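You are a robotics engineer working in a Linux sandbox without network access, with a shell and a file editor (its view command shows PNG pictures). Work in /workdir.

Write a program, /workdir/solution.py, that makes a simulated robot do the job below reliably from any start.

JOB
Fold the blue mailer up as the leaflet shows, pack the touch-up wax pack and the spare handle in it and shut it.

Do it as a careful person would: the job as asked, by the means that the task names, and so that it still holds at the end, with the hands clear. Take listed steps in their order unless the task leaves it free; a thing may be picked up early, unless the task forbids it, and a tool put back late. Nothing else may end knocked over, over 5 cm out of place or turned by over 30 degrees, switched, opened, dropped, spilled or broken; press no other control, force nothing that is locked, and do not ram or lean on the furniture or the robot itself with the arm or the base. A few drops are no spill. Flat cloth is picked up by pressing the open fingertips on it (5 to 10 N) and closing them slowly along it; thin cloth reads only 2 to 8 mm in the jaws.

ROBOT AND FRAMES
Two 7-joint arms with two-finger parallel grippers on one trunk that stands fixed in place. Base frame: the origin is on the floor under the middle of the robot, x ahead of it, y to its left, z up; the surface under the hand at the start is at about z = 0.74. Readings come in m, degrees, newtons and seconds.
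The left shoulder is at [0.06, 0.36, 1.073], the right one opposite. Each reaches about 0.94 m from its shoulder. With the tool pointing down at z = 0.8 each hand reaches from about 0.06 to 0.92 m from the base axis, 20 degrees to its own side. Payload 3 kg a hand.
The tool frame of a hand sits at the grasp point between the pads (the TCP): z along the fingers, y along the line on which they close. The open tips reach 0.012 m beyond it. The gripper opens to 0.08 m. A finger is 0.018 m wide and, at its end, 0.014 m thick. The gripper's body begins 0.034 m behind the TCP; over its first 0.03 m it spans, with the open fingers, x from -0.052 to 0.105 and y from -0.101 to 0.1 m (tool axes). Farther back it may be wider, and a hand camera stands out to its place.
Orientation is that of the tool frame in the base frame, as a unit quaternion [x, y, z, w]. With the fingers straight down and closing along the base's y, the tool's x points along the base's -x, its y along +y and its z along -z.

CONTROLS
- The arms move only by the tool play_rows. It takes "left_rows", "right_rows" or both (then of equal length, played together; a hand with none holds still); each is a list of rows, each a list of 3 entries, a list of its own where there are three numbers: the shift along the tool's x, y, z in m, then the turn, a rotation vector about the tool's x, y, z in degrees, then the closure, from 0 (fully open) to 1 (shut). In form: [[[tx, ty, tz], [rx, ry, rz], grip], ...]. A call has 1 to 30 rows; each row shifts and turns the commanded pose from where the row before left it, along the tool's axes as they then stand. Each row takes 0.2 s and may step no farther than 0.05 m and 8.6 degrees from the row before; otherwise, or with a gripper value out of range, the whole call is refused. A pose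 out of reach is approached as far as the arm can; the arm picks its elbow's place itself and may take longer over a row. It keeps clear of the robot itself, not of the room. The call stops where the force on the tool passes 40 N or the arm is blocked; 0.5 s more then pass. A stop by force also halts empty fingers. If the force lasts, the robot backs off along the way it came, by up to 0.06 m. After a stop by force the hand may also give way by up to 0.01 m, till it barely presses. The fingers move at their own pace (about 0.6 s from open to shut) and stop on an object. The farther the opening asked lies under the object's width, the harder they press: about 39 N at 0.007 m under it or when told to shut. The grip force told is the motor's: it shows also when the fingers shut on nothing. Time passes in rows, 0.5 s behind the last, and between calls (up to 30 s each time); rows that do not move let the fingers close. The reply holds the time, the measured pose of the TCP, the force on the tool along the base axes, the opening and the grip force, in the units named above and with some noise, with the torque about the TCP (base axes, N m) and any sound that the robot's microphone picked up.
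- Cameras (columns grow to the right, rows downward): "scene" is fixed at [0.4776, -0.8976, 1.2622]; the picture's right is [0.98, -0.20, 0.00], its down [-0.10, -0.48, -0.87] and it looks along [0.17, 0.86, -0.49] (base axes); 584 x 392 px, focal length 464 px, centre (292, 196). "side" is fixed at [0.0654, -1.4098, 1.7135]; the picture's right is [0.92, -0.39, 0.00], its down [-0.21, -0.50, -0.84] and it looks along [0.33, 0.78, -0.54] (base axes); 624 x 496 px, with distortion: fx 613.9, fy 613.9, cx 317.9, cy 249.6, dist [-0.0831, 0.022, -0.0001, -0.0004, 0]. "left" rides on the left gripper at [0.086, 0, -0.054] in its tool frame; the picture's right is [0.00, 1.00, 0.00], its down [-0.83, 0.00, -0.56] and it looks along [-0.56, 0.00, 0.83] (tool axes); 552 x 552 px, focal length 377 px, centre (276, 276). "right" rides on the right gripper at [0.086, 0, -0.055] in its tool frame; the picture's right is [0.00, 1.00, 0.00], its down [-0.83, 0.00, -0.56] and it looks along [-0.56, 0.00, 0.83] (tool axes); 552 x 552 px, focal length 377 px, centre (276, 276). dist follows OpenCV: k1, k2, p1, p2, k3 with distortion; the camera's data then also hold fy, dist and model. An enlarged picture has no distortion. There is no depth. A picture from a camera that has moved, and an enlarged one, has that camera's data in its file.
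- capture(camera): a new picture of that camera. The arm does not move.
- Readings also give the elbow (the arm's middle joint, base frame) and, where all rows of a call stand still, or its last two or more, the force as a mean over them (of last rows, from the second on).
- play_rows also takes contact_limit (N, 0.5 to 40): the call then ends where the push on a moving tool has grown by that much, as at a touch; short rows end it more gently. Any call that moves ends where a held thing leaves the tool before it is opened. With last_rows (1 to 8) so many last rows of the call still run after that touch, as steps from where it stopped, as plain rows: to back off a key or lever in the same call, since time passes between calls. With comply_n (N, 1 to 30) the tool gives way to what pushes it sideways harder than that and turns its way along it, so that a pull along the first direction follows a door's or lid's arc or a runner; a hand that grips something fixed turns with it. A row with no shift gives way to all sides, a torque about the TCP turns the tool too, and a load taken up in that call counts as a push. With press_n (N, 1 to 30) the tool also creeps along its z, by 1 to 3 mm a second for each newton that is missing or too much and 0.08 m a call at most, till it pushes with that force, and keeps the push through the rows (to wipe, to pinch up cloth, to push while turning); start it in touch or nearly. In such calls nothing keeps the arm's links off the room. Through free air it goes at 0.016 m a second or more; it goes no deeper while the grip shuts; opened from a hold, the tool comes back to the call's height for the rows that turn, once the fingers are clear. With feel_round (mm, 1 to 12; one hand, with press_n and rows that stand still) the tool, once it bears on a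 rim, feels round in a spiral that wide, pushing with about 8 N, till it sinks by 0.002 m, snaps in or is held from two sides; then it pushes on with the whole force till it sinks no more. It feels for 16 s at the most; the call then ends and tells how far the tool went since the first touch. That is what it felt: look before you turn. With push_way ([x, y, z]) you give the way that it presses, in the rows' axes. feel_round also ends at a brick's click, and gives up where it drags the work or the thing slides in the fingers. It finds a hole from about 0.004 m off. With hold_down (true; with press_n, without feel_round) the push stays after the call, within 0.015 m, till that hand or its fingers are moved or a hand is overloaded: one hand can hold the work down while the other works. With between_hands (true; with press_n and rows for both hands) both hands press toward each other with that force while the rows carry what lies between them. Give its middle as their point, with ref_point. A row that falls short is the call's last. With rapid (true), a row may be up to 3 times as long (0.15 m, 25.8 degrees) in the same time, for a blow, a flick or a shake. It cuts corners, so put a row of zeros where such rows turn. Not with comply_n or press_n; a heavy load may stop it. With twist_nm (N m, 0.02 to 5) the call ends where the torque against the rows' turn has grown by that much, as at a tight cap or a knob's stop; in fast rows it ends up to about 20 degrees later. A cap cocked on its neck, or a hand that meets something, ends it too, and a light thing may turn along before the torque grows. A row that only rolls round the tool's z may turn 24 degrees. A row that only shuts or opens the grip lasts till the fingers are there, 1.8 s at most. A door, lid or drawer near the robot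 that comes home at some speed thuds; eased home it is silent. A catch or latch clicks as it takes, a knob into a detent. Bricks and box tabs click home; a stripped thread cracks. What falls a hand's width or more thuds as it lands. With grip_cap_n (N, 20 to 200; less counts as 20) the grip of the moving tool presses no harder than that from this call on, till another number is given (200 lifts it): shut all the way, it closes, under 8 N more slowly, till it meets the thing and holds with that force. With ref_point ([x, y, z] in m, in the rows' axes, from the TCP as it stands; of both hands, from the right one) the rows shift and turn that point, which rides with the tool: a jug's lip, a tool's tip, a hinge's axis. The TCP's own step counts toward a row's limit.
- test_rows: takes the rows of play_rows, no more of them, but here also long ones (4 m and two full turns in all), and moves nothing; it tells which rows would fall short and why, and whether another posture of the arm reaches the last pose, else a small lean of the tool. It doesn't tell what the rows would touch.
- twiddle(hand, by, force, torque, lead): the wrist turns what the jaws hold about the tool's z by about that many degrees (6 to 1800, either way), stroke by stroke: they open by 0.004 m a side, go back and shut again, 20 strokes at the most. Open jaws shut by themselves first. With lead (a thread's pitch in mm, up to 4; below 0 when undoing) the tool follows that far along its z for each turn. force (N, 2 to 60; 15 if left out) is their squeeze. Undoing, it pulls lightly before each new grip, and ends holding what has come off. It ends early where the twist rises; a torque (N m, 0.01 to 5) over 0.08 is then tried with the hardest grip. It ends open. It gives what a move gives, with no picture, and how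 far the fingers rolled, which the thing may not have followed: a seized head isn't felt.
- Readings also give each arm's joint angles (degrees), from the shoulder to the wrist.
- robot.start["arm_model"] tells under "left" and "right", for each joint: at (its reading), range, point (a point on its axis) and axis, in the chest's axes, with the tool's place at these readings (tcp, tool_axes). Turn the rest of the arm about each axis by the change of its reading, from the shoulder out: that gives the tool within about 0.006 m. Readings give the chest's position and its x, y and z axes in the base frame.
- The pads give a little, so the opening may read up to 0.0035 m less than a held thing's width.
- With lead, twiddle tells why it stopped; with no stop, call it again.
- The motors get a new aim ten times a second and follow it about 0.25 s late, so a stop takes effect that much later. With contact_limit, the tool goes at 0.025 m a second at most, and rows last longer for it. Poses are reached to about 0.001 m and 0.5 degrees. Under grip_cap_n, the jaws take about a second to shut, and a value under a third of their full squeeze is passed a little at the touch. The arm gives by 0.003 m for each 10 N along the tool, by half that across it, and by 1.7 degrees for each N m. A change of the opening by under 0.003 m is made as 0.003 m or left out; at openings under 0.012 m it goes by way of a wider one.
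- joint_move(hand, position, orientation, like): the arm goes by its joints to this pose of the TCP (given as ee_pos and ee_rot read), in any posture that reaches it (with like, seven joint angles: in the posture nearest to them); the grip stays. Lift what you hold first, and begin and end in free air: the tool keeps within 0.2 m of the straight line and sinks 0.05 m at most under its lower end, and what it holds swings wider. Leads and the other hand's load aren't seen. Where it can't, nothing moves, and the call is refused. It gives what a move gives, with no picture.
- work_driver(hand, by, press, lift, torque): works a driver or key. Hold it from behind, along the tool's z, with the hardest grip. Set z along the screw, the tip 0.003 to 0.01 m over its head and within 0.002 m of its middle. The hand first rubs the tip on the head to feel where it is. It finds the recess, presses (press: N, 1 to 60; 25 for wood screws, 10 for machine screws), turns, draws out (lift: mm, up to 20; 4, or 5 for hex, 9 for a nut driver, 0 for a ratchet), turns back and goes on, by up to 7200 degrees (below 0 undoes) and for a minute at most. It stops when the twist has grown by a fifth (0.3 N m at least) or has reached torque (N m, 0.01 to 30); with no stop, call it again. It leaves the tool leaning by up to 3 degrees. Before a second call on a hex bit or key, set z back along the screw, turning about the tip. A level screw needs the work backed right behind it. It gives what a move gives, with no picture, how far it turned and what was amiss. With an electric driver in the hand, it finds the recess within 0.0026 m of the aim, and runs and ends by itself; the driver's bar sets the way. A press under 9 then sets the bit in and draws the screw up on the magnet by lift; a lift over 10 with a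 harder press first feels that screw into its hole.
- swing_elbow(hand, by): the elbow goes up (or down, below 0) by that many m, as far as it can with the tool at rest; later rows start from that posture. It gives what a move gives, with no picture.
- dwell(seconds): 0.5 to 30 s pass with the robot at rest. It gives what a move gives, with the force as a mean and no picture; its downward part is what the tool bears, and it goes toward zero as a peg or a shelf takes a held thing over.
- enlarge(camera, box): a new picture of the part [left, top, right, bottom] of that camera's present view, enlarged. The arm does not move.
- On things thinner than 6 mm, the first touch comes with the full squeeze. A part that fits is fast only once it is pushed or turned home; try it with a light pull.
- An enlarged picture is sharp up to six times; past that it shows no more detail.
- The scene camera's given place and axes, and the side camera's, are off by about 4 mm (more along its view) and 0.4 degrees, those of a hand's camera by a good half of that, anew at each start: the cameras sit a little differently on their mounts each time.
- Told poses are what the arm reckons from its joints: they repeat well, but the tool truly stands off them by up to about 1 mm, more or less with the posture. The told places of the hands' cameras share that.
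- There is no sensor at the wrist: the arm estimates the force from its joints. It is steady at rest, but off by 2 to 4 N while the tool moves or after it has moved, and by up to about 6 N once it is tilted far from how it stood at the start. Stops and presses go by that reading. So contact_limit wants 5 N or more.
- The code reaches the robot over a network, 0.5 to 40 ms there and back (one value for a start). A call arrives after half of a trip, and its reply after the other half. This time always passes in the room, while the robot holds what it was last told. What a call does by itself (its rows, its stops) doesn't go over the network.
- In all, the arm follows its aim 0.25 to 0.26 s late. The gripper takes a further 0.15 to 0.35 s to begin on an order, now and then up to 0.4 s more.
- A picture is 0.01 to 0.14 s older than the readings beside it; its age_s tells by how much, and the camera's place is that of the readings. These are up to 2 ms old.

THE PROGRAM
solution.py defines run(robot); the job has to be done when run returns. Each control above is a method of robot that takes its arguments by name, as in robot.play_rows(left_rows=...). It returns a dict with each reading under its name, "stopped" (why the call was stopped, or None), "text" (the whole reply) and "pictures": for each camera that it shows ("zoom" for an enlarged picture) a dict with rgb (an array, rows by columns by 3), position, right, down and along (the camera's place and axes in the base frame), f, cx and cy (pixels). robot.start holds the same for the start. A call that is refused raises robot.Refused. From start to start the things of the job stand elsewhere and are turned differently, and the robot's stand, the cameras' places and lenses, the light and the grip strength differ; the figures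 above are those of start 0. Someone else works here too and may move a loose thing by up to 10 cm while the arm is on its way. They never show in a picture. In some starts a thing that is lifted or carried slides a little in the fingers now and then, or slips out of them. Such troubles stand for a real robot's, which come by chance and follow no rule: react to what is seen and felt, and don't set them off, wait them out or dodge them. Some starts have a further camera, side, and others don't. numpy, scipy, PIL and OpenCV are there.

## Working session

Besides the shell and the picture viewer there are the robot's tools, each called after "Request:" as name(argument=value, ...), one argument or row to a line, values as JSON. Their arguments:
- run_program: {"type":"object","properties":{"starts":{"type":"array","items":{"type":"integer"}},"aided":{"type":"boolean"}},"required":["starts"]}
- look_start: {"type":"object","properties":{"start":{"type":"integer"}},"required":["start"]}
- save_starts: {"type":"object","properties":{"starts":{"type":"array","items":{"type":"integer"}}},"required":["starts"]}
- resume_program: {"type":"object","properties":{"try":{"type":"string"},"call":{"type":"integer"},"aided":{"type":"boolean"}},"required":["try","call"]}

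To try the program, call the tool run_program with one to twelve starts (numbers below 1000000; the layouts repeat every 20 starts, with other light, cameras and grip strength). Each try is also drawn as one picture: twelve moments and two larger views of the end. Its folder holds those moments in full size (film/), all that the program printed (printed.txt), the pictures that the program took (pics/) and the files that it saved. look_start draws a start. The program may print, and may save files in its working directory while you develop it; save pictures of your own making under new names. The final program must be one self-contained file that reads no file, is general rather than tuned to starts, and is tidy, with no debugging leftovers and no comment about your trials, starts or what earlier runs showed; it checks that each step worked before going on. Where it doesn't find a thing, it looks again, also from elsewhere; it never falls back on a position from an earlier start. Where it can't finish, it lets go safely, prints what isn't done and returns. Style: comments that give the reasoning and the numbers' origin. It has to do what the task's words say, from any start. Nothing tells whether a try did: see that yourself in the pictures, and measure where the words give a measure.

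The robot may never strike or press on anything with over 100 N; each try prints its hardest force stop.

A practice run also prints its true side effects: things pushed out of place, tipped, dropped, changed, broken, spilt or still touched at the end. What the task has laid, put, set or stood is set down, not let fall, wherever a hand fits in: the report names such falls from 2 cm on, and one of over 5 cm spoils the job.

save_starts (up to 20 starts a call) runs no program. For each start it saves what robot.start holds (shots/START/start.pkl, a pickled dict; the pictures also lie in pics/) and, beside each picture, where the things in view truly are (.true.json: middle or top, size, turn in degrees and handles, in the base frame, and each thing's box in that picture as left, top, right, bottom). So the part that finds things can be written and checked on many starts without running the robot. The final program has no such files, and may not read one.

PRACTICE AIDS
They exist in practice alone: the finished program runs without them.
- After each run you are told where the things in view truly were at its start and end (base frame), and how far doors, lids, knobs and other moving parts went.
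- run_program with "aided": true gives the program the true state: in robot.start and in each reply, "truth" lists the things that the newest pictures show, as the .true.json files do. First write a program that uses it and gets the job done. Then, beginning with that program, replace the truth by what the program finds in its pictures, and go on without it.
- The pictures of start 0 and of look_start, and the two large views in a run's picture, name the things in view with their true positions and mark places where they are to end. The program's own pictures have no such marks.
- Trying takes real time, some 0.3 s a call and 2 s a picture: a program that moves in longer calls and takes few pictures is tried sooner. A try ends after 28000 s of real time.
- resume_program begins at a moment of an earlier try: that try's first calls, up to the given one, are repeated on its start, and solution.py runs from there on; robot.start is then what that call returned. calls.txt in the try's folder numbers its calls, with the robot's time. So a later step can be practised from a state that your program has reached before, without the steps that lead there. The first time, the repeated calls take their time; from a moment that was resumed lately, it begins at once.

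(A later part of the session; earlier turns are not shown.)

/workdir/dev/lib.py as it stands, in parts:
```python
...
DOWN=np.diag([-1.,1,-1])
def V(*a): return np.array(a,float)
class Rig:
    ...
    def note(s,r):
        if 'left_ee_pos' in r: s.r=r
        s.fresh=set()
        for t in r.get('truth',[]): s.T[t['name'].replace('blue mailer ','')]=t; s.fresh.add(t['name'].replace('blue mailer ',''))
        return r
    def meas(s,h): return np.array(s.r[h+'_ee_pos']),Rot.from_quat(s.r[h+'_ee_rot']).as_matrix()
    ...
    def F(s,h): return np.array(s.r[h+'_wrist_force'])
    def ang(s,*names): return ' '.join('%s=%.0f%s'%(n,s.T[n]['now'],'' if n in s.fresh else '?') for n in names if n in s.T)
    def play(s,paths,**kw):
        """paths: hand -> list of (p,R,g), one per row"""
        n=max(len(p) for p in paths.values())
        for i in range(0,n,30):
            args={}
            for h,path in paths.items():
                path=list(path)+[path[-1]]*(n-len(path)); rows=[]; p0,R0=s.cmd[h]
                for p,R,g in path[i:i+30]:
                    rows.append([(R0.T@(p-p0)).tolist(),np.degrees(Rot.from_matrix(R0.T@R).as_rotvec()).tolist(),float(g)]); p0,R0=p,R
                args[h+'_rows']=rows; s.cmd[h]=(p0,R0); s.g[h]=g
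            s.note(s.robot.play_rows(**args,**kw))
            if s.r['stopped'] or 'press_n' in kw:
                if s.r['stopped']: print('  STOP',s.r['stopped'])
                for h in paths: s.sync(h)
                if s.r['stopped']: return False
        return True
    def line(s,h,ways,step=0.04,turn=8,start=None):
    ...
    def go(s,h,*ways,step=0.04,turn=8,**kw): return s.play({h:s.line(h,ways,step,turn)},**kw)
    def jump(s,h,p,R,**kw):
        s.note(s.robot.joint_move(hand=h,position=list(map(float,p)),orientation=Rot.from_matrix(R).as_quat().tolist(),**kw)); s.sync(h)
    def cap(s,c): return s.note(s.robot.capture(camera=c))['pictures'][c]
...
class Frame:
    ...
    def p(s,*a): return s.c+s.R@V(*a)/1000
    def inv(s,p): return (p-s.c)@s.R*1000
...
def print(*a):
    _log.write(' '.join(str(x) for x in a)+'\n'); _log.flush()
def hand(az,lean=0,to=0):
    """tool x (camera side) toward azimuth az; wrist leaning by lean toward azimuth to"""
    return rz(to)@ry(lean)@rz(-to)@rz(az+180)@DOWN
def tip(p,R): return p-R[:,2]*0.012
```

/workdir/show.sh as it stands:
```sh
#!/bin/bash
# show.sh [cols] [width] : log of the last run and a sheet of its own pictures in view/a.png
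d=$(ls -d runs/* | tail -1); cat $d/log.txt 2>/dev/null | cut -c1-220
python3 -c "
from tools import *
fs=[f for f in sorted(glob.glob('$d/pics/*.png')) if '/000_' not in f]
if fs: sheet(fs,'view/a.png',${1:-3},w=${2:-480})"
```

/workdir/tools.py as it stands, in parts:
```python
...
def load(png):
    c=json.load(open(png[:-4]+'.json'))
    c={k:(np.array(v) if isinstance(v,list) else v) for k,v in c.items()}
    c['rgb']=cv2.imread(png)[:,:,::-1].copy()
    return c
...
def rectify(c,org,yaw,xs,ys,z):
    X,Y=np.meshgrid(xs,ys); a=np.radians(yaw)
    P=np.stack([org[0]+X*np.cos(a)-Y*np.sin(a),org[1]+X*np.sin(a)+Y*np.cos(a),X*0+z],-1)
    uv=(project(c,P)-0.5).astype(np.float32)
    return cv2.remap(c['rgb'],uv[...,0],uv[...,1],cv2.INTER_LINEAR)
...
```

```bash
cd /workdir; ./show.sh
```

```text
hold [-0.4 -6.6 18.2] [ 5.   0.8 16.2]
-126 [  40.8 -126.3   12.5] [ 1. -3.  1.] [ 5.6  1.2 17.3] front wall=0 back wall=-0 [0.618, 0.029, 0.741] 0
-123 [  40.4 -124.8   12.5] [ 1.  -4.9  1.8] [ 5.5  1.2 17.2] front wall=0 back wall=-0 [0.618, 0.029, 0.741] 0
-121 [  40.3 -124.7   12.5] [ 2.7 -9.7  2.9] [ 5.3  1.1 16.8] front wall=-0 back wall=-0 [0.618, 0.029, 0.741] 0
-119 [  40.3 -123.1   12.6] [  0.9 -11.5   3. ] [ 3.7  2.5 17.8] front wall=-0 back wall=0 [0.619, 0.028, 0.741] 0
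2 [  40.6 -122.4   13. ] [-0.1 -9.8 -1. ] [ 4.6  3.2 18.3] front wall=0 back wall=0 [0.619, 0.027, 0.741] 0
4 [  40.6 -122.5   15.5] [ 0.6 -7.8 -2.1] [ 4.4  3.  18. ] front wall=2 back wall=0 [0.619, 0.027, 0.741] 0
6 [  40.7 -119.1   18.6] [ 0.7 -2.4 -0.6] [ 4.3  2.9 18.2] front wall=1 back wall=0 [0.619, 0.027, 0.741] 0
8 [  40.9 -119.1   20.8] [ 0.9 -1.9 -1.2] [ 4.1  2.8 17.9] front wall=1 back wall=0 [0.619, 0.027, 0.741] 0
10 [  40.6 -118.6   22.6] [ 0.7 -1.1 -1.1] [ 4.5  3.1 18.2] front wall=1 back wall=0 [0.619, 0.027, 0.741] 0
15 [  40.9 -117.5   27.6] [ 0.1 -2.2 -1.1] [ 4.4  2.9 18. ] front wall=1 back wall=0 [0.619, 0.027, 0.741] 0
20 [  40.8 -116.2   32.5] [ 1.3 -1.5 -1.2] [ 4.2  2.6 18. ] front wall=1 back wall=0 [0.619, 0.027, 0.741] 0
25 [  40.6 -113.8   38. ] [ 1.2 -1.5 -1.8] [ 4.3  2.7 18.1] front wall=1 back wall=0 [0.619, 0.027, 0.741] 0
30 [  40.9 -111.5   43.2] [ 0.3 -2.  -1.5] [ 4.1  2.5 18.2] front wall=1 back wall=0 [0.619, 0.027, 0.741] 0
35 [  40.6 -108.5   47.6] [ 0.4 -1.5 -2.2] [ 5.1  3.  19.1] front wall=1 back wall=0 [0.619, 0.027, 0.741] 0
40 [  40.8 -105.    51.2] [ 1.1 -2.2 -1.5] [ 4.2  2.8 17.9] front wall=1 back wall=0 [0.619, 0.027, 0.741] 0
45 [  40.8 -102.    55.1] [ 0.6 -2.6 -2.9] [ 4.4  2.6 18.4] front wall=1 back wall=0 [0.619, 0.027, 0.741] 0
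50 [ 41.  -97.7  58.5] [ 0.8 -3.2 -2.4] [ 4.3  2.9 18.2] front wall=1 back wall=0 [0.619, 0.027, 0.741] 0
rel [  41.3 -140.7   57.1] [-0.1  0.  -0.6] [ 5.7  3.2 19.6] front wall=1 back wall=0 [0.619, 0.027, 0.741] 0
5s [  41.2 -140.9   56.9] [ 0.5 -0.1 -0.5] [ 4.4  3.  18.1] front wall=1 back wall=0 [0.619, 0.027, 0.741] 0
```

```bash
cd /workdir; cat > dev/exp2.py <<'EOF'
def run(robot):
    G=Rig(robot); m=G.T['blue mailer']; M=Frame(m['centre'],m['yaw'])
    RR=M.R@hand(180,50,0)
    RR=M.R@hand(-90,50,90)
    G.go('right',(tip(M.p(-30,-5,150),RR),RR,1.0),(tip(M.p(-30,-5,20),RR),RR))
    G.go('right',(tip(M.p(-30,-5,9.9-8),RR),RR),step=0.005)
    print('hold',M.inv(G.meas('right')[0]),G.F('right')@M.R)
    def st(a): print(a,M.inv(G.meas('left')[0]),G.F('left')@M.R,G.F('right')@M.R,G.ang('front wall','back wall'),G.T['blue mailer']['centre'],G.T['blue mailer']['tilt'])
    RL=M.R@hand(-90)
    G.go('left',(tip(M.p(40,-135,150),RL),RL,1.0))
    G.cap('left')
    def trial(name,RL,g,off,depth,n,z0=0.3):
        # off: where the touching face is, in the mailer's y, from the TCP
        P=lambda y,z: tip(M.p(40,y-off,z),RL)
        G.go('left',(P(-125,70),RL,g),(P(-125,10),RL,g))
        G.go('left',(P(-120,z0),RL),step=0.005)
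        G.go('left',(P(-115.5+depth,z0),RL),step=0.003); st(name+' pushed')
        G.play({'left':[(P(-54-(61.5-depth)*np.cos(r),z0+61*np.sin(r)),RL,g) for r in np.radians(np.linspace(0,24,n+1)[1:])]}); st(name+' lifted')
        G.go('left',(P(-125,26),RL),(P(-125,70),RL)); st(name+' free')
        if G.T['front wall']['now']>3:
            G.note(robot.dwell(seconds=5)); st('5s')
            R=M.R@hand(-90)
            G.go('left',(tip(M.p(40,-108,70),R),R,1.0),(tip(M.p(40,-108,2),R),R),step=0.02); G.go('left',(tip(M.p(40,-108,70),R),R,1.0)); st('flattened')
    trial('side quick',M.R@hand(-90,2,-90),1.0,9,3,3)
    trial('back quick',M.R@hand(0),1.0,14,3,3)
    trial('back lean',M.R@hand(0,15,-90),1.0,14,3,3,z0=3.9)
    trial('pad quick',M.R@hand(0,4,-90),0.5,-20,3,3,z0=2.6)
EOF
cat dev/lib.py dev/exp2.py > solution.py
```

```text
(no output)
```

Request:
run_program(
  starts=[1],
  aided=true,
)

```text
start 1: the program ran to its end; ended at 33 s after 24 calls; force stops 0; side effects: spares box is still touched; picture: runs/008_start1/film.png
truly, at the start (base frame, m): blue mailer middle [0.618, 0.028, 0.741], turned -172.0 degrees; touch-up wax pack middle [0.531, -0.268, 0.749], turned -47.0 degrees; blue mailer inside top [0.618, 0.025, 0.743], turned -172.0 degrees; spare handle middle [0.684, 0.35, 0.749], turned 131.0 degrees; blue mailer lid middle [0.643, -0.137, 0.741], turned to -0.0 degrees (shut 90.0, open 0.0); blue mailer tuck flap middle [0.654, -0.216, 0.741], turned to -0.0 degrees (shut 90.0, open 0.0); blue mailer right lid wing middle [0.539, -0.153, 0.741], turned to 0.0 degrees (shut 90.0, open 0.0); blue mailer back wall middle [0.63, -0.055, 0.741], turned to -0.0 degrees (shut 90.0, open 0.0); blue mailer left lid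 wing middle [0.746, -0.122, 0.741], turned to 0.0 degrees (shut 90.0, open 0.0); blue mailer right back ear middle [0.518, -0.07, 0.741], turned to 0.0 degrees (shut 90.0, open 0.0); blue mailer right front ear middle [0.493, 0.094, 0.741], turned to -0.0 degrees (shut 90.0, open 0.0); blue mailer front wall middle [0.606, 0.112, 0.741], turned to 0.0 degrees (shut 90.0, open 0.0); blue mailer left back ear middle [0.743, -0.037, 0.741], turned to 0.0 degrees (shut 90.0, open 0.0); blue mailer right outer wall middle [0.495, 0.01, 0.741], turned to -0.0 degrees (shut 90.0, open 0.0); blue mailer right wall top middle [0.462, 0.005, 0.741], turned to -0.0 degrees (shut 90.0, open 0.0); blue mailer left front ear middle [0.718, 0.127, 0.741], turned to -0.0 degrees (shut 90.0, open 0.0)
truly, at the end (base frame, m): blue mailer middle [0.618, 0.027, 0.741], turned -171.0 degrees; touch-up wax pack middle [0.531, -0.268, 0.749], turned -47.0 degrees; blue mailer inside top [0.619, 0.024, 0.743], turned -171.0 degrees; spare handle middle [0.684, 0.35, 0.749], turned 131.0 degrees; blue mailer back wall middle [0.631, -0.056, 0.742], turned to 0.0 degrees (shut 90.0, open 0.0); blue mailer front wall middle [0.605, 0.111, 0.742], turned to 1.2 degrees (shut 90.0, open 0.0); blue mailer left outer wall middle [0.741, 0.046, 0.742], turned to 0.0 degrees (shut 90.0, open 0.0); blue mailer right front ear middle [0.493, 0.092, 0.742], turned to 0.0 degrees (shut 90.0, open 0.0); blue mailer left back ear middle [0.743, -0.037, 0.742], turned to 0.0 degrees (shut 90.0, open 0.0); blue mailer left front ear middle [0.718, 0.127, 0.742], turned to 0.0 degrees (shut 90.0, open 0.0); blue mailer left wall top middle [0.774, 0.052, 0.742], turned to -0.0 degrees (shut 90.0, open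 0.0); blue mailer right outer wall middle [0.496, 0.008, 0.742], turned to 0.0 degrees (shut 90.0, open 0.0); blue mailer left inner wall middle [0.807, 0.057, 0.742], turned to -0.0 degrees (shut 90.0, open 0.0); blue mailer right back ear middle [0.518, -0.072, 0.742], turned to 0.0 degrees (shut 90.0, open 0.0); blue mailer lid middle [0.644, -0.138, 0.742], turned to -0.0 degrees (shut 90.0, open 0.0); blue mailer right wall top middle [0.462, 0.003, 0.742], turned to -0.0 degrees (shut 90.0, open 0.0)
truly, parts that move: blue mailer lid turns from 90 (shut) to 0 (open) degrees: -0 at the start, -0 to -0 on the way, -0 at the end; blue mailer tuck flap turns from 90 (shut) to 0 (open) degrees: -0 at the start, -0 to -0 on the way, -0 at the end; blue mailer right lid wing turns from 90 (shut) to 0 (open) degrees: 0 at the start, 0 to 0 on the way, 0 at the end; blue mailer back wall turns from 90 (shut) to 0 (open) degrees: -0 at the start, -0 to -0 on the way, 0 at the end; blue mailer left lid wing turns from 90 (shut) to 0 (open) degrees: 0 at the start, 0 to 0 on the way, 0 at the end; blue mailer right back ear turns from 90 (shut) to 0 (open) degrees: 0 at the start, 0 to 0 on the way, 0 at the end; blue mailer right front ear turns from 90 (shut) to 0 (open) degrees: -0 at the start, -0 to -0 on the way, 0 at the end; blue mailer front wall turns from 90 (shut) to 0 (open) degrees: 0 at the start, 0 to 1.2 on the way, 1.2 at the end
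```

```bash
cd /workdir; ./show.sh
```

```text
hold [-32.1   4.6  18. ] [ 0.3  0.6 14.3]
side quick pushed [  40.  -124.4   12.4] [ 4.2 -8.4  2.3] [ 2.  -1.1 14. ] front wall=-0 back wall=0 [0.618, 0.028, 0.741] 0
side quick lifted [  40.1 -117.1   36.9] [ 1.  -0.6 -2.2] [ 2.  -1.2 14.1] front wall=0 back wall=0 [0.618, 0.028, 0.741] 0
side quick free [  40.9 -134.8   81.5] [ 0.4 -0.1 -1.6] [-0.3 -0.8 13.4] front wall=0 back wall=0 [0.618, 0.028, 0.741] 0
back quick pushed [  40.4 -127.9   12.3] [ 0.9 -4.7  0.2] [ 0.7 -0.2 14.8] front wall=0 back wall=0 [0.618, 0.028, 0.741] 0
back quick lifted [  40.7 -121.3   37. ] [ 0.7 -2.  -1.1] [ 0.5 -0.2 15. ] front wall=0 back wall=0 [0.618, 0.027, 0.741] 0
back quick free [  40.8 -138.9   81.9] [ 0.2 -1.5 -1.2] [ 1.3 -0.3 14.1] front wall=0 back wall=0 [0.618, 0.027, 0.741] 0
back lean pushed [  40.2 -129.4   16. ] [ 1.5 -3.6 -0.8] [ 2.2  0.2 15.7] front wall=0 back wall=0 [0.618, 0.027, 0.741] 0
back lean lifted [  40.6 -124.5   40.4] [ 0.8 -1.9 -1.7] [ 1.3  0.  15.3] front wall=0 back wall=0 [0.618, 0.027, 0.741] 0
back lean free [  40.7 -142.3   81.7] [ 1.3 -1.9 -2.1] [ 0.4  0.  15.6] front wall=0 back wall=0 [0.618, 0.027, 0.741] 0
pad quick pushed [ 40.2 -94.5  14.7] [ 1.5 -5.3 -0.5] [ 0.8  1.  15. ] front wall=-0 back wall=0 [0.618, 0.027, 0.741] 0
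pad quick lifted [ 40.5 -88.4  39.5] [-0.1 -1.4 -3.4] [ 1.4  1.  14.9] front wall=1 back wall=0 [0.618, 0.027, 0.741] 0
pad quick free [  40.9 -106.2   81.1] [-0.4 -1.1 -1.8] [ 1.9  0.9 15.3] front wall=1 back wall=0 [0.618, 0.027, 0.741] 0
```

```bash
cd /workdir; cat > dev/exp3.py <<'EOF'
def run(robot):
    G=Rig(robot); m=G.T['blue mailer']; M=Frame(m['centre'],m['yaw'])
    RL=M.R@hand(-90)
    G.go('left',(tip(M.p(0,0,100),RL),RL,0.0),(tip(M.p(0,0,10),RL),RL))
    G.go('left',(tip(M.p(0,0,0.5),RL),RL),step=0.005); print('press',G.F('left'))
    G.cap('left')
    c=M.c+V(-0.07,0,0); M=Frame(c,-90); RL=M.R@hand(-90)
    G.go('left',(tip(M.p(0,0,0.5),RL),RL),step=0.01,turn=2); print('dragged',G.F('left'),M.c,G.T['blue mailer'])
    G.go('left',(tip(M.p(0,0,50),RL),RL,1.0))
    m=G.T['blue mailer']; M=Frame(m['centre'],m['yaw'])
    RL=M.R@hand(-90,35,90)
    G.go('left',(tip(M.p(-40,30,50),RL),RL),(tip(M.p(-40,30,14),RL),RL))
    G.go('left',(tip(M.p(-40,30,8.2-7),RL),RL),step=0.005); print('hold',G.F('left'))
    RR=M.R@hand(90,50,-90)
    def P(y,z): # upper corner of the right fingertips
        return M.p(50,y,z)-RR@V(0.009,0,0.012)
    G.jump('right',P(-160,120),RR)
    G.go('right',(P(-140,-30),RR,1.0),(P(-102,-30),RR))
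    G.cap('right')
    def st(a): print(a,M.inv(G.meas('right')[0]),G.F('right')@M.R,G.F('left')@M.R,G.ang('front wall','back wall','right front ear'),G.T['blue mailer']['centre'],G.T['blue mailer']['tilt'])
    for z in (-22,-18,-14,-10,-8,-6,-4,-2,0,4):
        G.go('right',(P(-102,z),RR)); st(z)
    def A(a,r=48):
        a=np.radians(a); return P(-54-r*np.cos(a)-1.5*np.sin(a),1.5+r*np.sin(a)-1.5*np.cos(a))
    a0=5
    for a in (20,45,70,90,105,120):
        for b in np.arange(a0+10,a,10): G.go('right',(A(b),RR),step=0.004); st(b)
        G.go('right',(A(a),RR),step=0.004); st(a)
        back=max(a-55,-5)
        G.go('right',*[(A(b),RR) for b in np.linspace(a,back,6)]); st('  released')
        G.note(robot.dwell(seconds=6)); st('  6s')
        a0=back
    G.cap('right'); G.cap('side')
EOF
cat dev/lib.py dev/exp3.py > solution.py
```

```text
(no output)
```

Request:
run_program(
  starts=[4],
  aided=true,
)

```text
start 4: the program ran to its end; ended at 126 s after 71 calls; force stops 54, the hardest at 64 N; side effects: spares box is still touched; picture: runs/009_start4/film.png
truly, at the start (base frame, m): blue mailer middle [0.612, -0.032, 0.741], turned -85.0 degrees; touch-up wax pack middle [0.696, -0.341, 0.749], turned 76.0 degrees; blue mailer inside top [0.616, -0.032, 0.743], turned -85.0 degrees; spare handle middle [0.811, 0.152, 0.749], turned -1.0 degrees; blue mailer left inner wall middle [0.597, 0.158, 0.741], turned to 0.0 degrees (shut 90.0, open 0.0); blue mailer left wall top middle [0.599, 0.125, 0.741], turned to 0.0 degrees (shut 90.0, open 0.0); blue mailer left outer wall middle [0.602, 0.092, 0.741], turned to -0.0 degrees (shut 90.0, open 0.0); blue mailer left front ear middle [0.52, 0.074, 0.741], turned to -0.0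 degrees (shut 90.0, open 0.0); blue mailer left back ear middle [0.686, 0.088, 0.741], turned to 0.0 degrees (shut 90.0, open 0.0); blue mailer front wall middle [0.528, -0.039, 0.741], turned to 0.0 degrees (shut 90.0, open 0.0); blue mailer left lid wing middle [0.771, 0.086, 0.741], turned to 0.0 degrees (shut 90.0, open 0.0); blue mailer back wall middle [0.697, -0.025, 0.741], turned to -0.0 degrees (shut 90.0, open 0.0); blue mailer lid middle [0.779, -0.018, 0.741], turned to -0.0 degrees (shut 90.0, open 0.0); blue mailer right front ear middle [0.539, -0.152, 0.741], turned to -0.0 degrees (shut 90.0, open 0.0); blue mailer right outer wall middle [0.622, -0.156, 0.741], turned to -0.0 degrees (shut 90.0, open 0.0); blue mailer right back ear middle [0.704, -0.139, 0.741], turned to 0.0 degrees (shut 90.0, open 0.0)
truly, at the end (base frame, m): blue mailer middle [0.578, -0.035, 0.741], turned -86.0 degrees; touch-up wax pack middle [0.696, -0.341, 0.749], turned 76.0 degrees; blue mailer inside top [0.582, -0.035, 0.743], turned -86.0 degrees; spare handle middle [0.811, 0.152, 0.749], turned -1.0 degrees; blue mailer back wall middle [0.662, -0.029, 0.741], turned to -0.0 degrees (shut 90.0, open 0.0); blue mailer left back ear middle [0.652, 0.084, 0.742], turned to 0.0 degrees (shut 90.0, open 0.0); blue mailer front wall middle [0.494, -0.042, 0.742], turned to 0.0 degrees (shut 90.0, open 0.0); blue mailer left outer wall middle [0.568, 0.088, 0.742], turned to 0.0 degrees (shut 90.0, open 0.0); blue mailer right front ear middle [0.504, -0.155, 0.742], turned to 0.0 degrees (shut 90.0, open 0.0); blue mailer left wall top middle [0.566, 0.122, 0.742], turned to -0.0 degrees (shut 90.0, open 0.0); blue mailer left front ear middle [0.486, 0.071, 0.742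], turned to 0.0 degrees (shut 90.0, open 0.0); blue mailer lid middle [0.745, -0.023, 0.741], turned to 0.0 degrees (shut 90.0, open 0.0); blue mailer left lid wing middle [0.737, 0.082, 0.742], turned to 0.0 degrees (shut 90.0, open 0.0); blue mailer left inner wall middle [0.563, 0.155, 0.742], turned to -0.0 degrees (shut 90.0, open 0.0); blue mailer right back ear middle [0.67, -0.142, 0.742], turned to 0.0 degrees (shut 90.0, open 0.0); blue mailer right outer wall middle [0.588, -0.159, 0.742], turned to 0.0 degrees (shut 90.0, open 0.0)
truly, parts that move: blue mailer left inner wall turns from 90 (shut) to 0 (open) degrees: 0 at the start, 0 to 0 on the way, -0 at the end; blue mailer left wall top turns from 90 (shut) to 0 (open) degrees: 0 at the start, 0 to 0 on the way, -0 at the end; blue mailer left outer wall turns from 90 (shut) to 0 (open) degrees: -0 at the start, -0 to -0 on the way, 0 at the end; blue mailer left front ear turns from 90 (shut) to 0 (open) degrees: -0 at the start, -0 to 0.1 on the way, 0 at the end; blue mailer left back ear turns from 90 (shut) to 0 (open) degrees: 0 at the start, 0 to 0 on the way, 0 at the end; blue mailer front wall turns from 90 (shut) to 0 (open) degrees: 0 at the start, 0 to 0 on the way, 0 at the end; blue mailer left lid wing turns from 90 (shut) to 0 (open) degrees: 0 at the start, 0 to 0 on the way, 0 at the end; blue mailer back wall turns from 90 (shut) to 0 (open) degrees: -0 at the start, -0 to -0 on the way, -0 at the end
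```

```bash
cd /workdir; ./show.sh 4 400
```

```text
press [0.2 0.2 8.5]
dragged [5.2 0.2 5.5] [ 0.5 -0.   0.7] {'name': 'blue mailer', 'centre': [0.574, -0.033, 0.741], 'size': [0.186, 0.108, 0.003], 'yaw': -85.0, 'tilt': 0, 'foot_top_z': [0.74, 0.743]}
hold [-3.7  4.2 16.5]
  STOP stopped in row 5 (right hand): the force on the tool passed its limit at 59 N (the readings are from after the stop); the commanded pose is now the measured one
  STOP stopped in row 1 (right hand): the force on the tool passed its limit at 48 N (the readings are from after the stop); the commanded pose is now the measured one
-22 [  49.3 -151.7  -27.8] [ 1.5 -1.3  0.1] [-0.5  0.4  2.6] front wall=0 back wall=-0 right front ear=0 [0.575, -0.034, 0.741] 0
  STOP stopped in row 1 (right hand): the force on the tool passed its limit at 57 N (the readings are from after the stop); the commanded pose is now the measured one
-18 [  50.2 -149.6  -28.7] [-1.2 -4.1 -3.3] [1.3 2.1 2.9] front wall=0 back wall=-0 right front ear=0 [0.576, -0.034, 0.741] 0
  STOP stopped in row 1 (right hand): the force on the tool passed its limit at 54 N (the readings are from after the stop); the commanded pose is now the measured one
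-14 [  50.4 -149.5  -28.7] [ 1.  -0.5 -3.3] [0.8 1.9 1.6] front wall=0 back wall=-0 right front ear=0 [0.576, -0.034, 0.742] 0
  STOP stopped in row 1 (right hand): the force on the tool passed its limit at 58 N (the readings are from after the stop); the commanded pose is now the measured one
-10 [  49.8 -149.6  -28.8] [-0.1 -3.6 -3.5] [2.3 2.  2.4] front wall=0 back wall=-0 right front ear=0 [0.576, -0.034, 0.741] 0
  STOP stopped in row 1 (right hand): the force on the tool passed its limit at 49 N (the readings are from after the stop); the commanded pose is now the measured one
-8 [  49.6 -149.7  -28.8] [ 1.  -2.7 -3.8] [1.7 1.5 1.4] front wall=0 back wall=-0 right front ear=0 [0.576, -0.034, 0.741] 0
  STOP stopped in row 2 (right hand): the force on the tool passed its limit at 48 N (the readings are from after the stop); the commanded pose is now the measured one
-6 [  49.7 -149.6  -28.9] [-0.2 -3.2 -4.2] [1.7 1.4 1.6] front wall=0 back wall=-0 right front ear=0 [0.576, -0.034, 0.741] 0
  STOP stopped in row 2 (right hand): the force on the tool passed its limit at 62 N (the readings are from after the stop); the commanded pose is now the measured one
-4 [  49.5 -149.3  -29.1] [ 0.3 -1.6 -3.9] [0.8 1.  1.6] front wall=0 back wall=0 right front ear=0 [0.576, -0.034, 0.742] 0
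  STOP stopped in row 2 (right hand): the force on the tool passed its limit at 50 N (the readings are from after the stop); the commanded pose is now the measured one
-2 [  49.5 -149.2  -29.1] [-0.1 -5.  -2.8] [1.2 0.7 2.2] front wall=0 back wall=-0 right front ear=0 [0.576, -0.034, 0.742] 0
  STOP stopped in row 2 (right hand): the force on the tool passed its limit at 49 N (the readings are from after the stop); the commanded pose is now the measured one
0 [  49.5 -149.2  -29. ] [ 0.1 -4.2 -4.6] [0.7 0.6 2. ] front wall=0 back wall=-0 right front ear=0 [0.576, -0.034, 0.741] 0
  STOP stopped in row 2 (right hand): the force on the tool passed its limit at 48 N (the readings are from after the stop); the commanded pose is now the measured one
4 [  49.6 -149.2  -29. ] [-0.3 -3.  -2.8] [0.9 1.  1.9] front wall=0 back wall=-0 right front ear=0 [0.576, -0.034, 0.742] 0
  STOP stopped in row 6 (right hand): the force on the tool passed its limit at 50 N (the readings are from after the stop); the commanded pose is now the measured one
15 [  49.3 -148.9  -29. ] [-0.1 -3.2 -5.7] [0.1 1.2 2.1] front wall=0 back wall=-0 right front ear=0 [0.576, -0.035, 0.742] 0
  STOP stopped in row 6 (right hand): the force on the tool passed its limit at 48 N (the readings are from after the stop); the commanded pose is now the measured one
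20 [  49.5 -148.6  -29.3] [ 0.  -0.7 -5.3] [0.2 0.5 2.1] front wall=0 back wall=-0 right front ear=0 [0.576, -0.035, 0.742] 0
  STOP stopped in row 2 (right hand): the force on the tool passed its limit at 58 N (the readings are from after the stop); the commanded pose is now the measured one
  released [  49.7 -148.5  -29.3] [-0.7 -3.9 -5.5] [-0.4 -0.2  1.1] front wall=0 back wall=0 right front ear=0 [0.576, -0.035, 0.742] 0
  6s [  49.7 -148.5  -29.3] [-0.8 -3.9 -5.6] [-0.3 -0.1  1.1] front wall=0 back wall=-0 right front ear=0 [0.576, -0.035, 0.742] 0
  STOP stopped in row 6 (right hand): the force on the tool passed its limit at 50 N (the readings are from after the stop); the commanded pose is now the measured one
5 [  50.3 -148.3  -29.4] [ 1.7 -2.7 -5.7] [0.  0.4 1.6] front wall=0 back wall=-0 right front ear=0 [0.576, -0.035, 0.741] 0
  STOP stopped in row 6 (right hand): the force on the tool passed its limit at 50 N (the readings are from after the stop); the commanded pose is now the measured one
15 [  50.7 -148.1  -29.7] [-1.2 -4.8 -4.4] [-0.7  1.2  2. ] front wall=0 back wall=0 right front ear=0 [0.576, -0.035, 0.742] 0
  STOP stopped in row 5 (right hand): the force on the tool passed its limit at 45 N (the readings are from after the stop); the commanded pose is now the measured one
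25 [  51.  -147.9  -30.1] [ 0.7 -2.5 -5.6] [-0.2  0.7  2.5] front wall=0 back wall=-0 right front ear=0 [0.576, -0.035, 0.742] 0
  STOP stopped in row 5 (right hand): the force on the tool passed its limit at 49 N (the readings are from after the stop); the commanded pose is now the measured one
35 [  51.3 -147.7  -30.3] [-2.1 -1.  -5.2] [-1.4  0.5  2.3] front wall=0 back wall=-0 right front ear=0 [0.576, -0.035, 0.741] 0
  STOP stopped in row 5 (right hand): the force on the tool passed its limit at 48 N (the readings are from after the stop); the commanded pose is now the measured one
45 [  51.7 -147.5  -30.3] [-2.  -0.9 -6.6] [-1.2  0.8  1.8] front wall=0 back wall=-0 right front ear=0 [0.576, -0.035, 0.742] 0
  STOP stopped in row 2 (right hand): the force on the tool passed its limit at 51 N (the readings are from after the stop); the commanded pose is now the measured one
  released [  51.7 -147.6  -30.3] [-1.  -1.5 -4.5] [-0.9  0.3  2.1] front wall=0 back wall=0 right front ear=0 [0.576, -0.035, 0.742] 0
  6s [  51.8 -147.6  -30.3] [-1.4 -0.9 -5.7] [-0.9  0.5  2.1] front wall=0 back wall=-0 right front ear=0 [0.576, -0.035, 0.741] 0
  STOP stopped in row 6 (right hand): the force on the tool passed its limit at 50 N (the readings are from after the stop); the commanded pose is now the measured one
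5 [  52.  -147.4  -30.5] [-0.5 -1.1 -6.7] [-0.2  1.   1.5] front wall=0 back wall=-0 right front ear=0 [0.576, -0.035, 0.742] 0
  STOP stopped in row 5 (right hand): the force on the tool passed its limit at 43 N (the readings are from after the stop); the commanded pose is now the measured one
15 [  52.2 -147.3  -30.6] [ 0.3 -1.9 -5.2] [0.6 2.4 2.3] front wall=0 back wall=-0 right front ear=0 [0.577, -0.035, 0.741] 0
  STOP stopped in row 5 (right hand): the force on the tool passed its limit at 45 N (the readings are from after the stop); the commanded pose is now the measured one
25 [  52.6 -147.3  -30.5] [ 1.8 -2.5 -6.9] [1.1 3.1 1.5] front wall=0 back wall=-0 right front ear=0 [0.577, -0.035, 0.741] 0
  STOP stopped in row 5 (right hand): the force on the tool passed its limit at 49 N (the readings are from after the stop); the commanded pose is now the measured one
35 [  52.7 -147.2  -30.6] [-0.6 -1.4 -6.3] [0.8 3.2 0.6] front wall=0 back wall=-0 right front ear=0 [0.577, -0.035, 0.741] 0
  STOP stopped in row 5 (right hand): the force on the tool passed its limit at 51 N (the readings are from after the stop); the commanded pose is now the measured one
45 [  52.7 -147.1  -30.7] [ 0.7 -4.  -5.2] [0.2 1.9 1.9] front wall=0 back wall=-0 right front ear=0 [0.577, -0.035, 0.742] 0
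  STOP stopped in row 5 (right hand): the force on the tool passed its limit at 51 N (the readings are from after the stop); the commanded pose is now the measured one
55 [  52.8 -147.   -30.9] [ 0.6 -3.5 -4. ] [-0.9  0.6  1.5] front wall=0 back wall=-0 right front ear=0 [0.577, -0.035, 0.742] 0
  STOP stopped in row 5 (right hand): the force on the tool passed its limit at 49 N (the readings are from after the stop); the commanded pose is now the measured one
65 [  52.6 -146.9  -30.9] [-0.9 -2.8 -3.5] [-0.1  2.   2.3] front wall=0 back wall=0 right front ear=0 [0.577, -0.035, 0.742] 0
  STOP stopped in row 6 (right hand): the force on the tool passed its limit at 48 N (the readings are from after the stop); the commanded pose is now the measured one
70 [  52.6 -146.8  -31.2] [ 2.4 -2.4 -4.2] [0.5 2.5 2.4] front wall=0 back wall=-0 right front ear=0 [0.577, -0.035, 0.742] 0
  STOP stopped in row 2 (right hand): the force on the tool passed its limit at 64 N (the readings are from after the stop); the commanded pose is now the measured one
  released [  52.7 -146.7  -31.3] [-2.  -1.7 -6. ] [0.5 1.  3.6] front wall=0 back wall=-0 right front ear=0 [0.577, -0.035, 0.741] 0
  6s [  52.7 -146.9  -31.4] [-0.1 -1.1 -4.5] [1.3 1.9 1.2] front wall=0 back wall=-0 right front ear=0 [0.577, -0.035, 0.742] 0
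  STOP stopped in row 5 (right hand): the force on the tool passed its limit at 42 N (the readings are from after the stop); the commanded pose is now the measured one
25 [  52.5 -146.3  -32. ] [ 0.4  0.8 -3.6] [0.8 1.2 2.8] front wall=0 back wall=-0 right front ear=0 [0.577, -0.035, 0.741] 0
  STOP stopped in row 5 (right hand): the force on the tool passed its limit at 44 N (the readings are from after the stop); the commanded pose is now the measured one
35 [  52.7 -145.9  -32.4] [ 0.6  1.2 -3.3] [-0.2  2.5  2. ] front wall=0 back wall=0 right front ear=0 [0.577, -0.035, 0.742] 0
  STOP stopped in row 5 (right hand): the force on the tool passed its limit at 44 N (the readings are from after the stop); the commanded pose is now the measured one
45 [  52.9 -145.9  -32.5] [-1.5 -1.6 -4.1] [-1.   3.3  1.7] front wall=0 back wall=-0 right front ear=0 [0.577, -0.035, 0.741] 0
  STOP stopped in row 5 (right hand): the force on the tool passed its limit at 44 N (the readings are from after the stop); the commanded pose is now the measured one
55 [  53.1 -145.5  -32.3] [ 3.2 -0.2 -4.4] [-0.4  2.2  2.8] front wall=0 back wall=-0 right front ear=0 [0.577, -0.035, 0.741] 0
  STOP stopped in row 6 (right hand): the force on the tool passed its limit at 47 N (the readings are from after the stop); the commanded pose is now the measured one
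65 [  53.2 -145.3  -32.5] [ 0.6 -1.  -5.5] [-0.1  2.4  2.4] front wall=0 back wall=-0 right front ear=0 [0.577, -0.035, 0.742] 0
  STOP stopped in row 6 (right hand): the force on the tool passed its limit at 47 N (the readings are from after the stop); the commanded pose is now the measured one
75 [  53.4 -145.1  -32.7] [ 1.6 -2.  -2.5] [-0.2  4.   1.3] front wall=0 back wall=-0 right front ear=0 [0.577, -0.035, 0.742] 0
  STOP stopped in row 6 (right hand): the force on the tool passed its limit at 46 N (the readings are from after the stop); the commanded pose is now the measured one
85 [  53.4 -144.8  -33. ] [ 1.3 -0.1 -3. ] [-0.3  3.   1.5] front wall=0 back wall=-0 right front ear=0 [0.577, -0.035, 0.741] 0
  STOP stopped in row 6 (right hand): the force on the tool passed its limit at 47 N (the readings are from after the stop); the commanded pose is now the measured one
90 [  53.3 -144.6  -33.2] [ 0.7 -0.7 -3.2] [-0.1  2.5  2.6] front wall=0 back wall=-0 right front ear=0 [0.577, -0.035, 0.742] 0
  STOP stopped in row 2 (right hand): the force on the tool passed its limit at 50 N (the readings are from after the stop); the commanded pose is now the measured one
  released [  53.2 -144.6  -33.2] [ 1.3 -0.  -0.3] [0.2 1.8 2.6] front wall=0 back wall=-0 right front ear=0 [0.577, -0.035, 0.742] 0
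  6s [  53.3 -144.7  -33.3] [ 0.6  1.6 -0.4] [0.2 1.8 2.4] front wall=0 back wall=-0 right front ear=0 [0.577, -0.035, 0.742] 0
  STOP stopped in row 6 (right hand): the force on the tool passed its limit at 49 N (the readings are from after the stop); the commanded pose is now the measured one
45 [  53.5 -144.5  -33.9] [ 2.9  1.8 -2.4] [1.8 2.4 2. ] front wall=0 back wall=-0 right front ear=0 [0.577, -0.035, 0.742] 0
  STOP stopped in row 6 (right hand): the force on the tool passed its limit at 49 N (the readings are from after the stop); the commanded pose is now the measured one
55 [  53.4 -144.3  -34.1] [ 2.6 -1.8 -1.9] [0.3 2.  1. ] front wall=0 back wall=0 right front ear=0 [0.577, -0.035, 0.742] 0
  STOP stopped in row 5 (right hand): the force on the tool passed its limit at 48 N (the readings are from after the stop); the commanded pose is now the measured one
65 [  53.3 -144.   -34.4] [ 2.2 -0.8 -2.4] [0.8 2.1 2. ] front wall=0 back wall=0 right front ear=0 [0.577, -0.035, 0.742] 0
  STOP stopped in row 6 (right hand): the force on the tool passed its limit at 46 N (the readings are from after the stop); the commanded pose is now the measured one
75 [  53.6 -144.   -34.4] [ 3.  -2.9 -0.5] [0.3 1.2 1.2] front wall=0 back wall=-0 right front ear=0 [0.578, -0.035, 0.742] 0
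  STOP stopped in row 6 (right hand): the force on the tool passed its limit at 49 N (the readings are from after the stop); the commanded pose is now the measured one
85 [  53.9 -143.8  -34.4] [ 3.4 -1.9 -0.7] [0.  1.3 2.7] front wall=0 back wall=-0 right front ear=0 [0.578, -0.035, 0.742] 0
  STOP stopped in row 6 (right hand): the force on the tool passed its limit at 46 N (the readings are from after the stop); the commanded pose is now the measured one
95 [  53.8 -143.8  -34.5] [ 1.3 -0.8 -2.8] [0.5 1.  2.4] front wall=0 back wall=-0 right front ear=0 [0.578, -0.035, 0.742] 0
  STOP stopped in row 6 (right hand): the force on the tool passed its limit at 48 N (the readings are from after the stop); the commanded pose is now the measured one
105 [  53.9 -143.8  -34.5] [ 1.2 -1.  -4.1] [-0.2  0.8  2.3] front wall=0 back wall=0 right front ear=0 [0.578, -0.035, 0.742] 0
  STOP stopped in row 2 (right hand): the force on the tool passed its limit at 48 N (the readings are from after the stop); the commanded pose is now the measured one
  released [  53.8 -143.9  -34.5] [ 2.2 -0.6 -2. ] [-0.2 -0.1  2.1] front wall=0 back wall=-0 right front ear=0 [0.578, -0.035, 0.741] 0
  6s [  53.8 -143.9  -34.5] [ 1.7  1.  -1.9] [-0.2  0.   2.1] front wall=0 back wall=-0 right front ear=0 [0.578, -0.035, 0.742] 0
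  STOP stopped in row 6 (right hand): the force on the tool passed its limit at 49 N (the readings are from after the stop); the commanded pose is now the measured one
60 [  53.9 -143.8  -34.5] [ 0.8 -0.5 -1.8] [ 0.2 -0.5  3.2] front wall=0 back wall=-0 right front ear=0 [0.578, -0.035, 0.741] 0
  STOP stopped in row 6 (right hand): the force on the tool passed its limit at 50 N (the readings are from after the stop); the commanded pose is now the measured one
70 [  53.9 -143.7  -34.4] [ 1.3 -3.  -2.7] [1.  0.4 1.7] front wall=0 back wall=-0 right front ear=0 [0.578, -0.035, 0.741] 0
  STOP stopped in row 6 (right hand): the force on the tool passed its limit at 47 N (the readings are from after the stop); the commanded pose is now the measured one
80 [  53.9 -143.6  -34.5] [ 1.7 -1.2 -1.1] [1.8 1.2 2. ] front wall=0 back wall=-0 right front ear=0 [0.578, -0.035, 0.742] 0
  STOP stopped in row 6 (right hand): the force on the tool passed its limit at 45 N (the readings are from after the stop); the commanded pose is now the measured one
90 [  54.  -143.7  -34.5] [ 1.3 -1.1 -3.7] [2.2 2.3 2.1] front wall=0 back wall=-0 right front ear=0 [0.578, -0.035, 0.741] 0
  STOP stopped in row 6 (right hand): the force on the tool passed its limit at 49 N (the readings are from after the stop); the commanded pose is now the measured one
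100 [  53.8 -143.6  -34.5] [ 0.3  0.2 -2.2] [2.1 2.2 2.6] front wall=0 back wall=-0 right front ear=0 [0.578, -0.035, 0.741] 0
  STOP stopped in row 7 (right hand): the force on the tool passed its limit at 52 N (the readings are from after the stop); the commanded pose is now the measured one
110 [  53.9 -143.7  -34.5] [-0.3  1.4 -3.9] [1.8 2.3 2.7] front wall=0 back wall=-0 right front ear=0 [0.578, -0.035, 0.742] 0
  STOP stopped in row 6 (right hand): the force on the tool passed its limit at 47 N (the readings are from after the stop); the commanded pose is now the measured one
120 [  53.6 -143.7  -34.4] [-1.  -0.6 -3.7] [2.  2.3 3.3] front wall=0 back wall=-0 right front ear=0 [0.578, -0.035, 0.742] 0
  STOP stopped in row 2 (right hand): the force on the tool passed its limit at 58 N (the readings are from after the stop); the commanded pose is now the measured one
  released [  53.4 -143.8  -34.6] [ 0.9 -1.8 -3. ] [1.1 2.4 3.1] front wall=0 back wall=-0 right front ear=0 [0.578, -0.035, 0.742] 0
  6s [  53.5 -143.8  -34.6] [ 0.7 -0.9 -2.1] [1.1 2.5 2.9] front wall=0 back wall=-0 right front ear=0 [0.578, -0.035, 0.741] 0
```

```bash
cd /workdir; python3 - <<'EOF'
import re
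s=open('dev/lib.py').read()
s=s.replace("""                if s.r['stopped']: print('  STOP',s.r['stopped'])
""","""                if s.r['stopped']: print('  STOP',s.r['stopped'][:110])
                if s.r['stopped'] and 'contact_limit' not in kw:
                    s.cap('scene'); raise SystemExit
""")
open('dev/lib.py','w').write(s)
EOF
sed -i 's/cut -c1-220/cut -c1-200 | tail -${3:-70}/' show.sh
python3 - <<'EOF'
from tools import *
T=[]
xs=np.arange(1150,300,-3)/1000; ys=np.arange(600,-700,-3)/1000
for s in range(20):
    c=load(f'shots/{s}/pics/000_side.png')
    r=rectify(c,(0,0),0,xs,ys,0.74).transpose(1,0,2).copy()
    for x in (0.4,0.5,0.6,0.7,0.8,0.9,1.0):
        v=int((1.15-x)/0.003); cv2.line(r,(0,v),(12,v),(255,255,0)); cv2.putText(r,str(x),(14,v+4),0,0.35,(255,255,0))
    cv2.putText(r,str(s),(380,25),0,0.8,(255,0,0),2); T.append(r)
cv2.imwrite('view/a.png',np.vstack([np.hstack(T[i:i+4]) for i in range(0,20,4)])[:,:,::-1])
EOF
```

```text
(no output)
```

View /workdir/view/a.png

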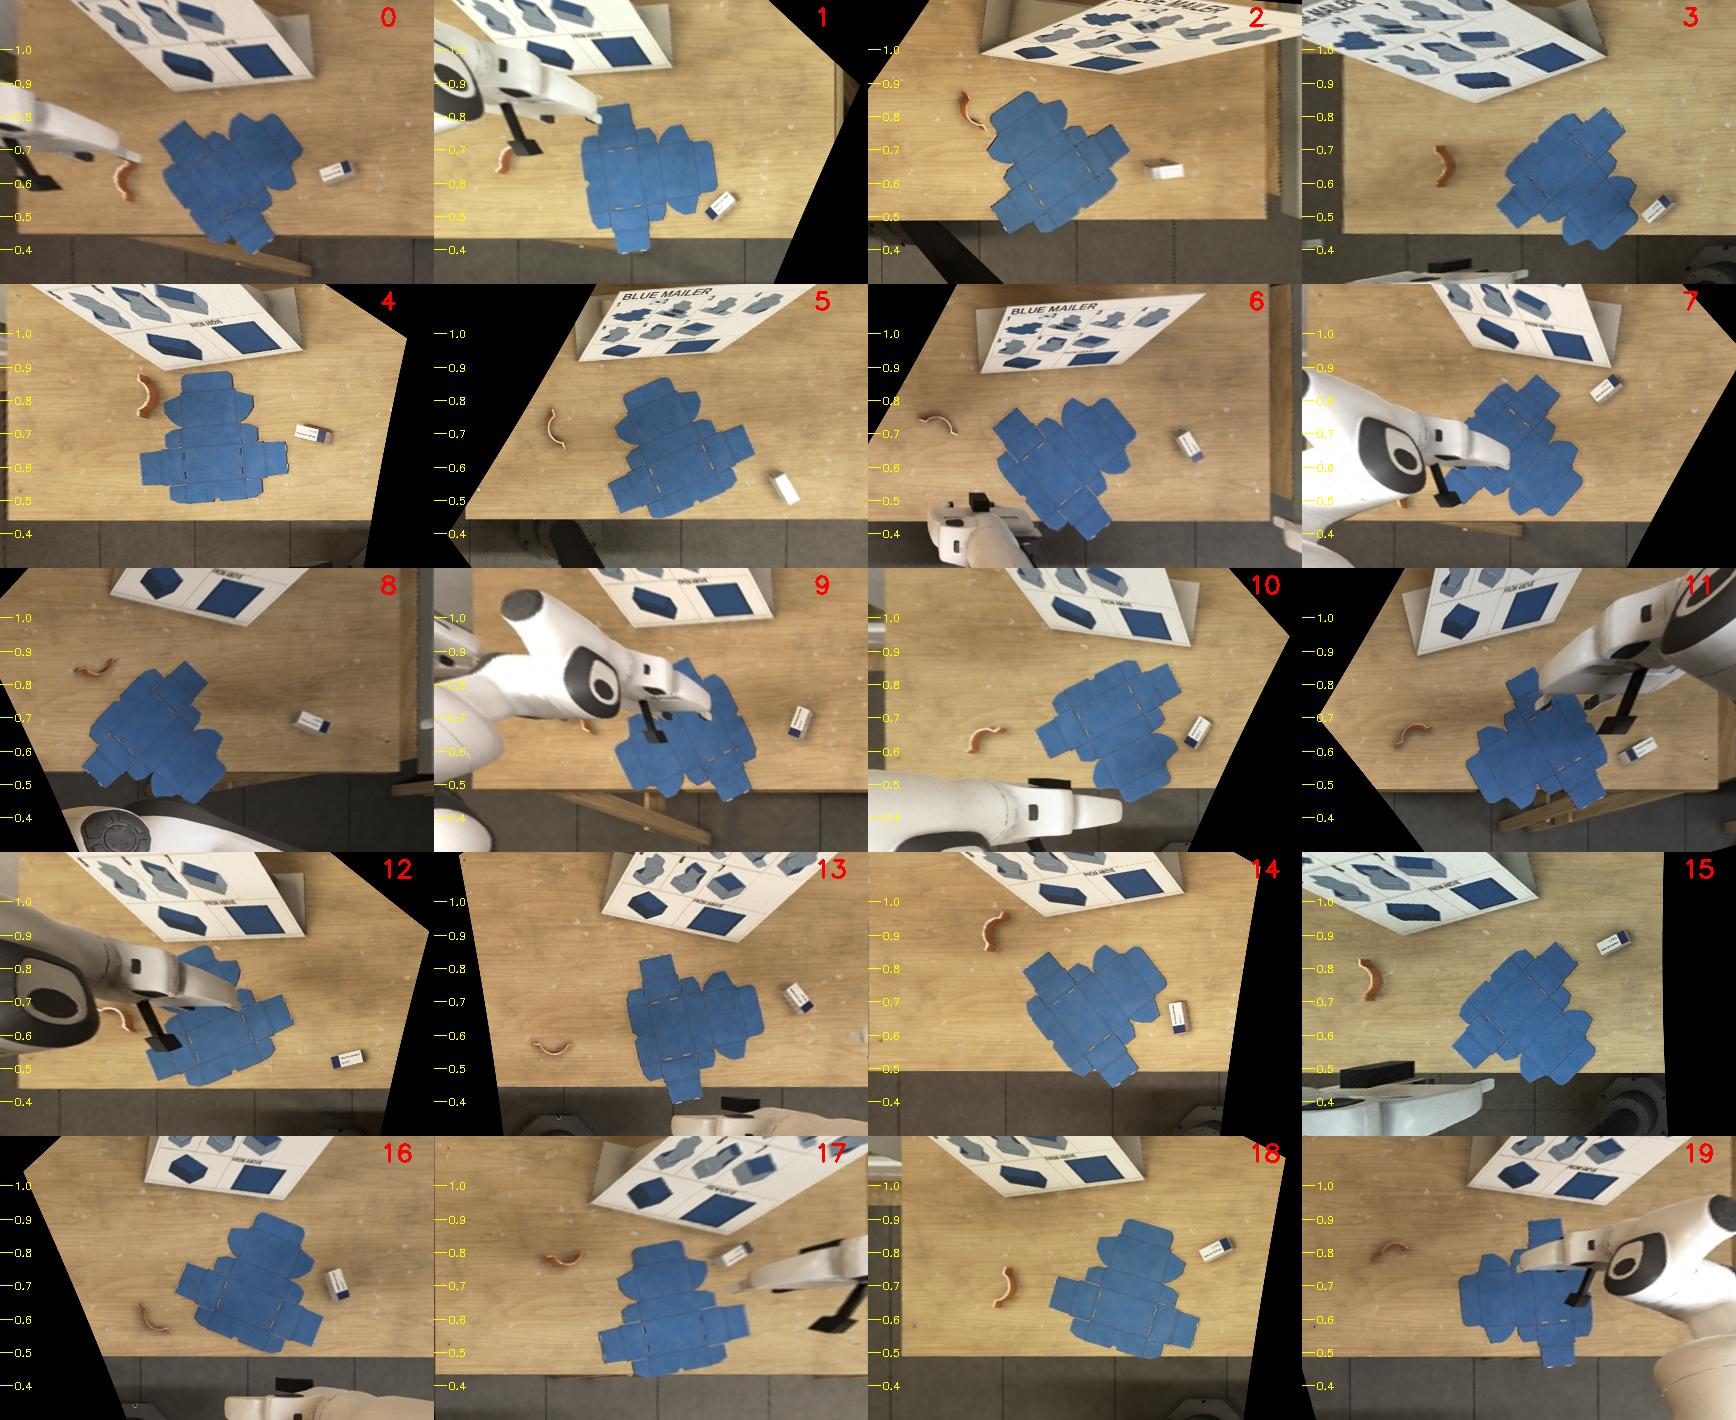

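```bash
cd /workdir
cat > dev/exp4.py <<'EOF'
def run(robot):
    G=Rig(robot)
    def frame():
        m=G.T['blue mailer']; return Frame(m['centre'],m['yaw'])
    M=frame()
    G.go('right',(V(0.55,-0.4,0.95),DOWN))
    def drag(name,R,g,z0,depth,step,at=(0,0),d=(30,0)):
        M=frame(); R=M.R@R; x,y=at
        G.go('left',(tip(M.p(x,y,40),R),R,g),(tip(M.p(x,y,z0+5),R),R,g)); f0=G.F('left')@M.R
        G.go('left',(tip(M.p(x,y,z0-depth),R),R),step=0.004); f1=G.F('left')@M.R
        G.go('left',(tip(M.p(x+d[0],y+d[1],z0-depth),R),R),step=step); f2=G.F('left')@M.R; a=M.inv(frame().c)
        G.go('left',(tip(M.p(x,y,z0-depth),R),R),step=step); f3=G.F('left')@M.R; b=M.inv(frame().c)
        G.go('left',(tip(M.p(x,y,30),R),R))
        print(name,'free',f0,'pressed',f1,'fwd',f2,'back',f3,'card moved',a[:2],b[:2])
    G.go('left',(tip(M.p(0,0,100),DOWN),DOWN,1.0)); G.cap('left')
    drag('table',hand(-90),1.0,0,7,0.004,at=(-260,40))
    drag('closed 7 slow',hand(-90),1.0,3,7,0.002)
    drag('closed 7 fast',hand(-90),1.0,3,7,0.015)
    drag('closed 1.5',hand(-90),1.0,3,1.5,0.004)
    drag('open 7',hand(-90),0.0,3,7,0.004)
    drag('open 1.5',hand(-90),0.0,3,1.5,0.004)
    drag('lean y 30',hand(-90,30,90),1.0,7.5,5,0.004)
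    drag('lean x 12',hand(-90,12,180),1.0,5.9,5,0.004)
EOF
cat dev/lib.py dev/exp4.py > solution.py
```

```text
(no output)
```

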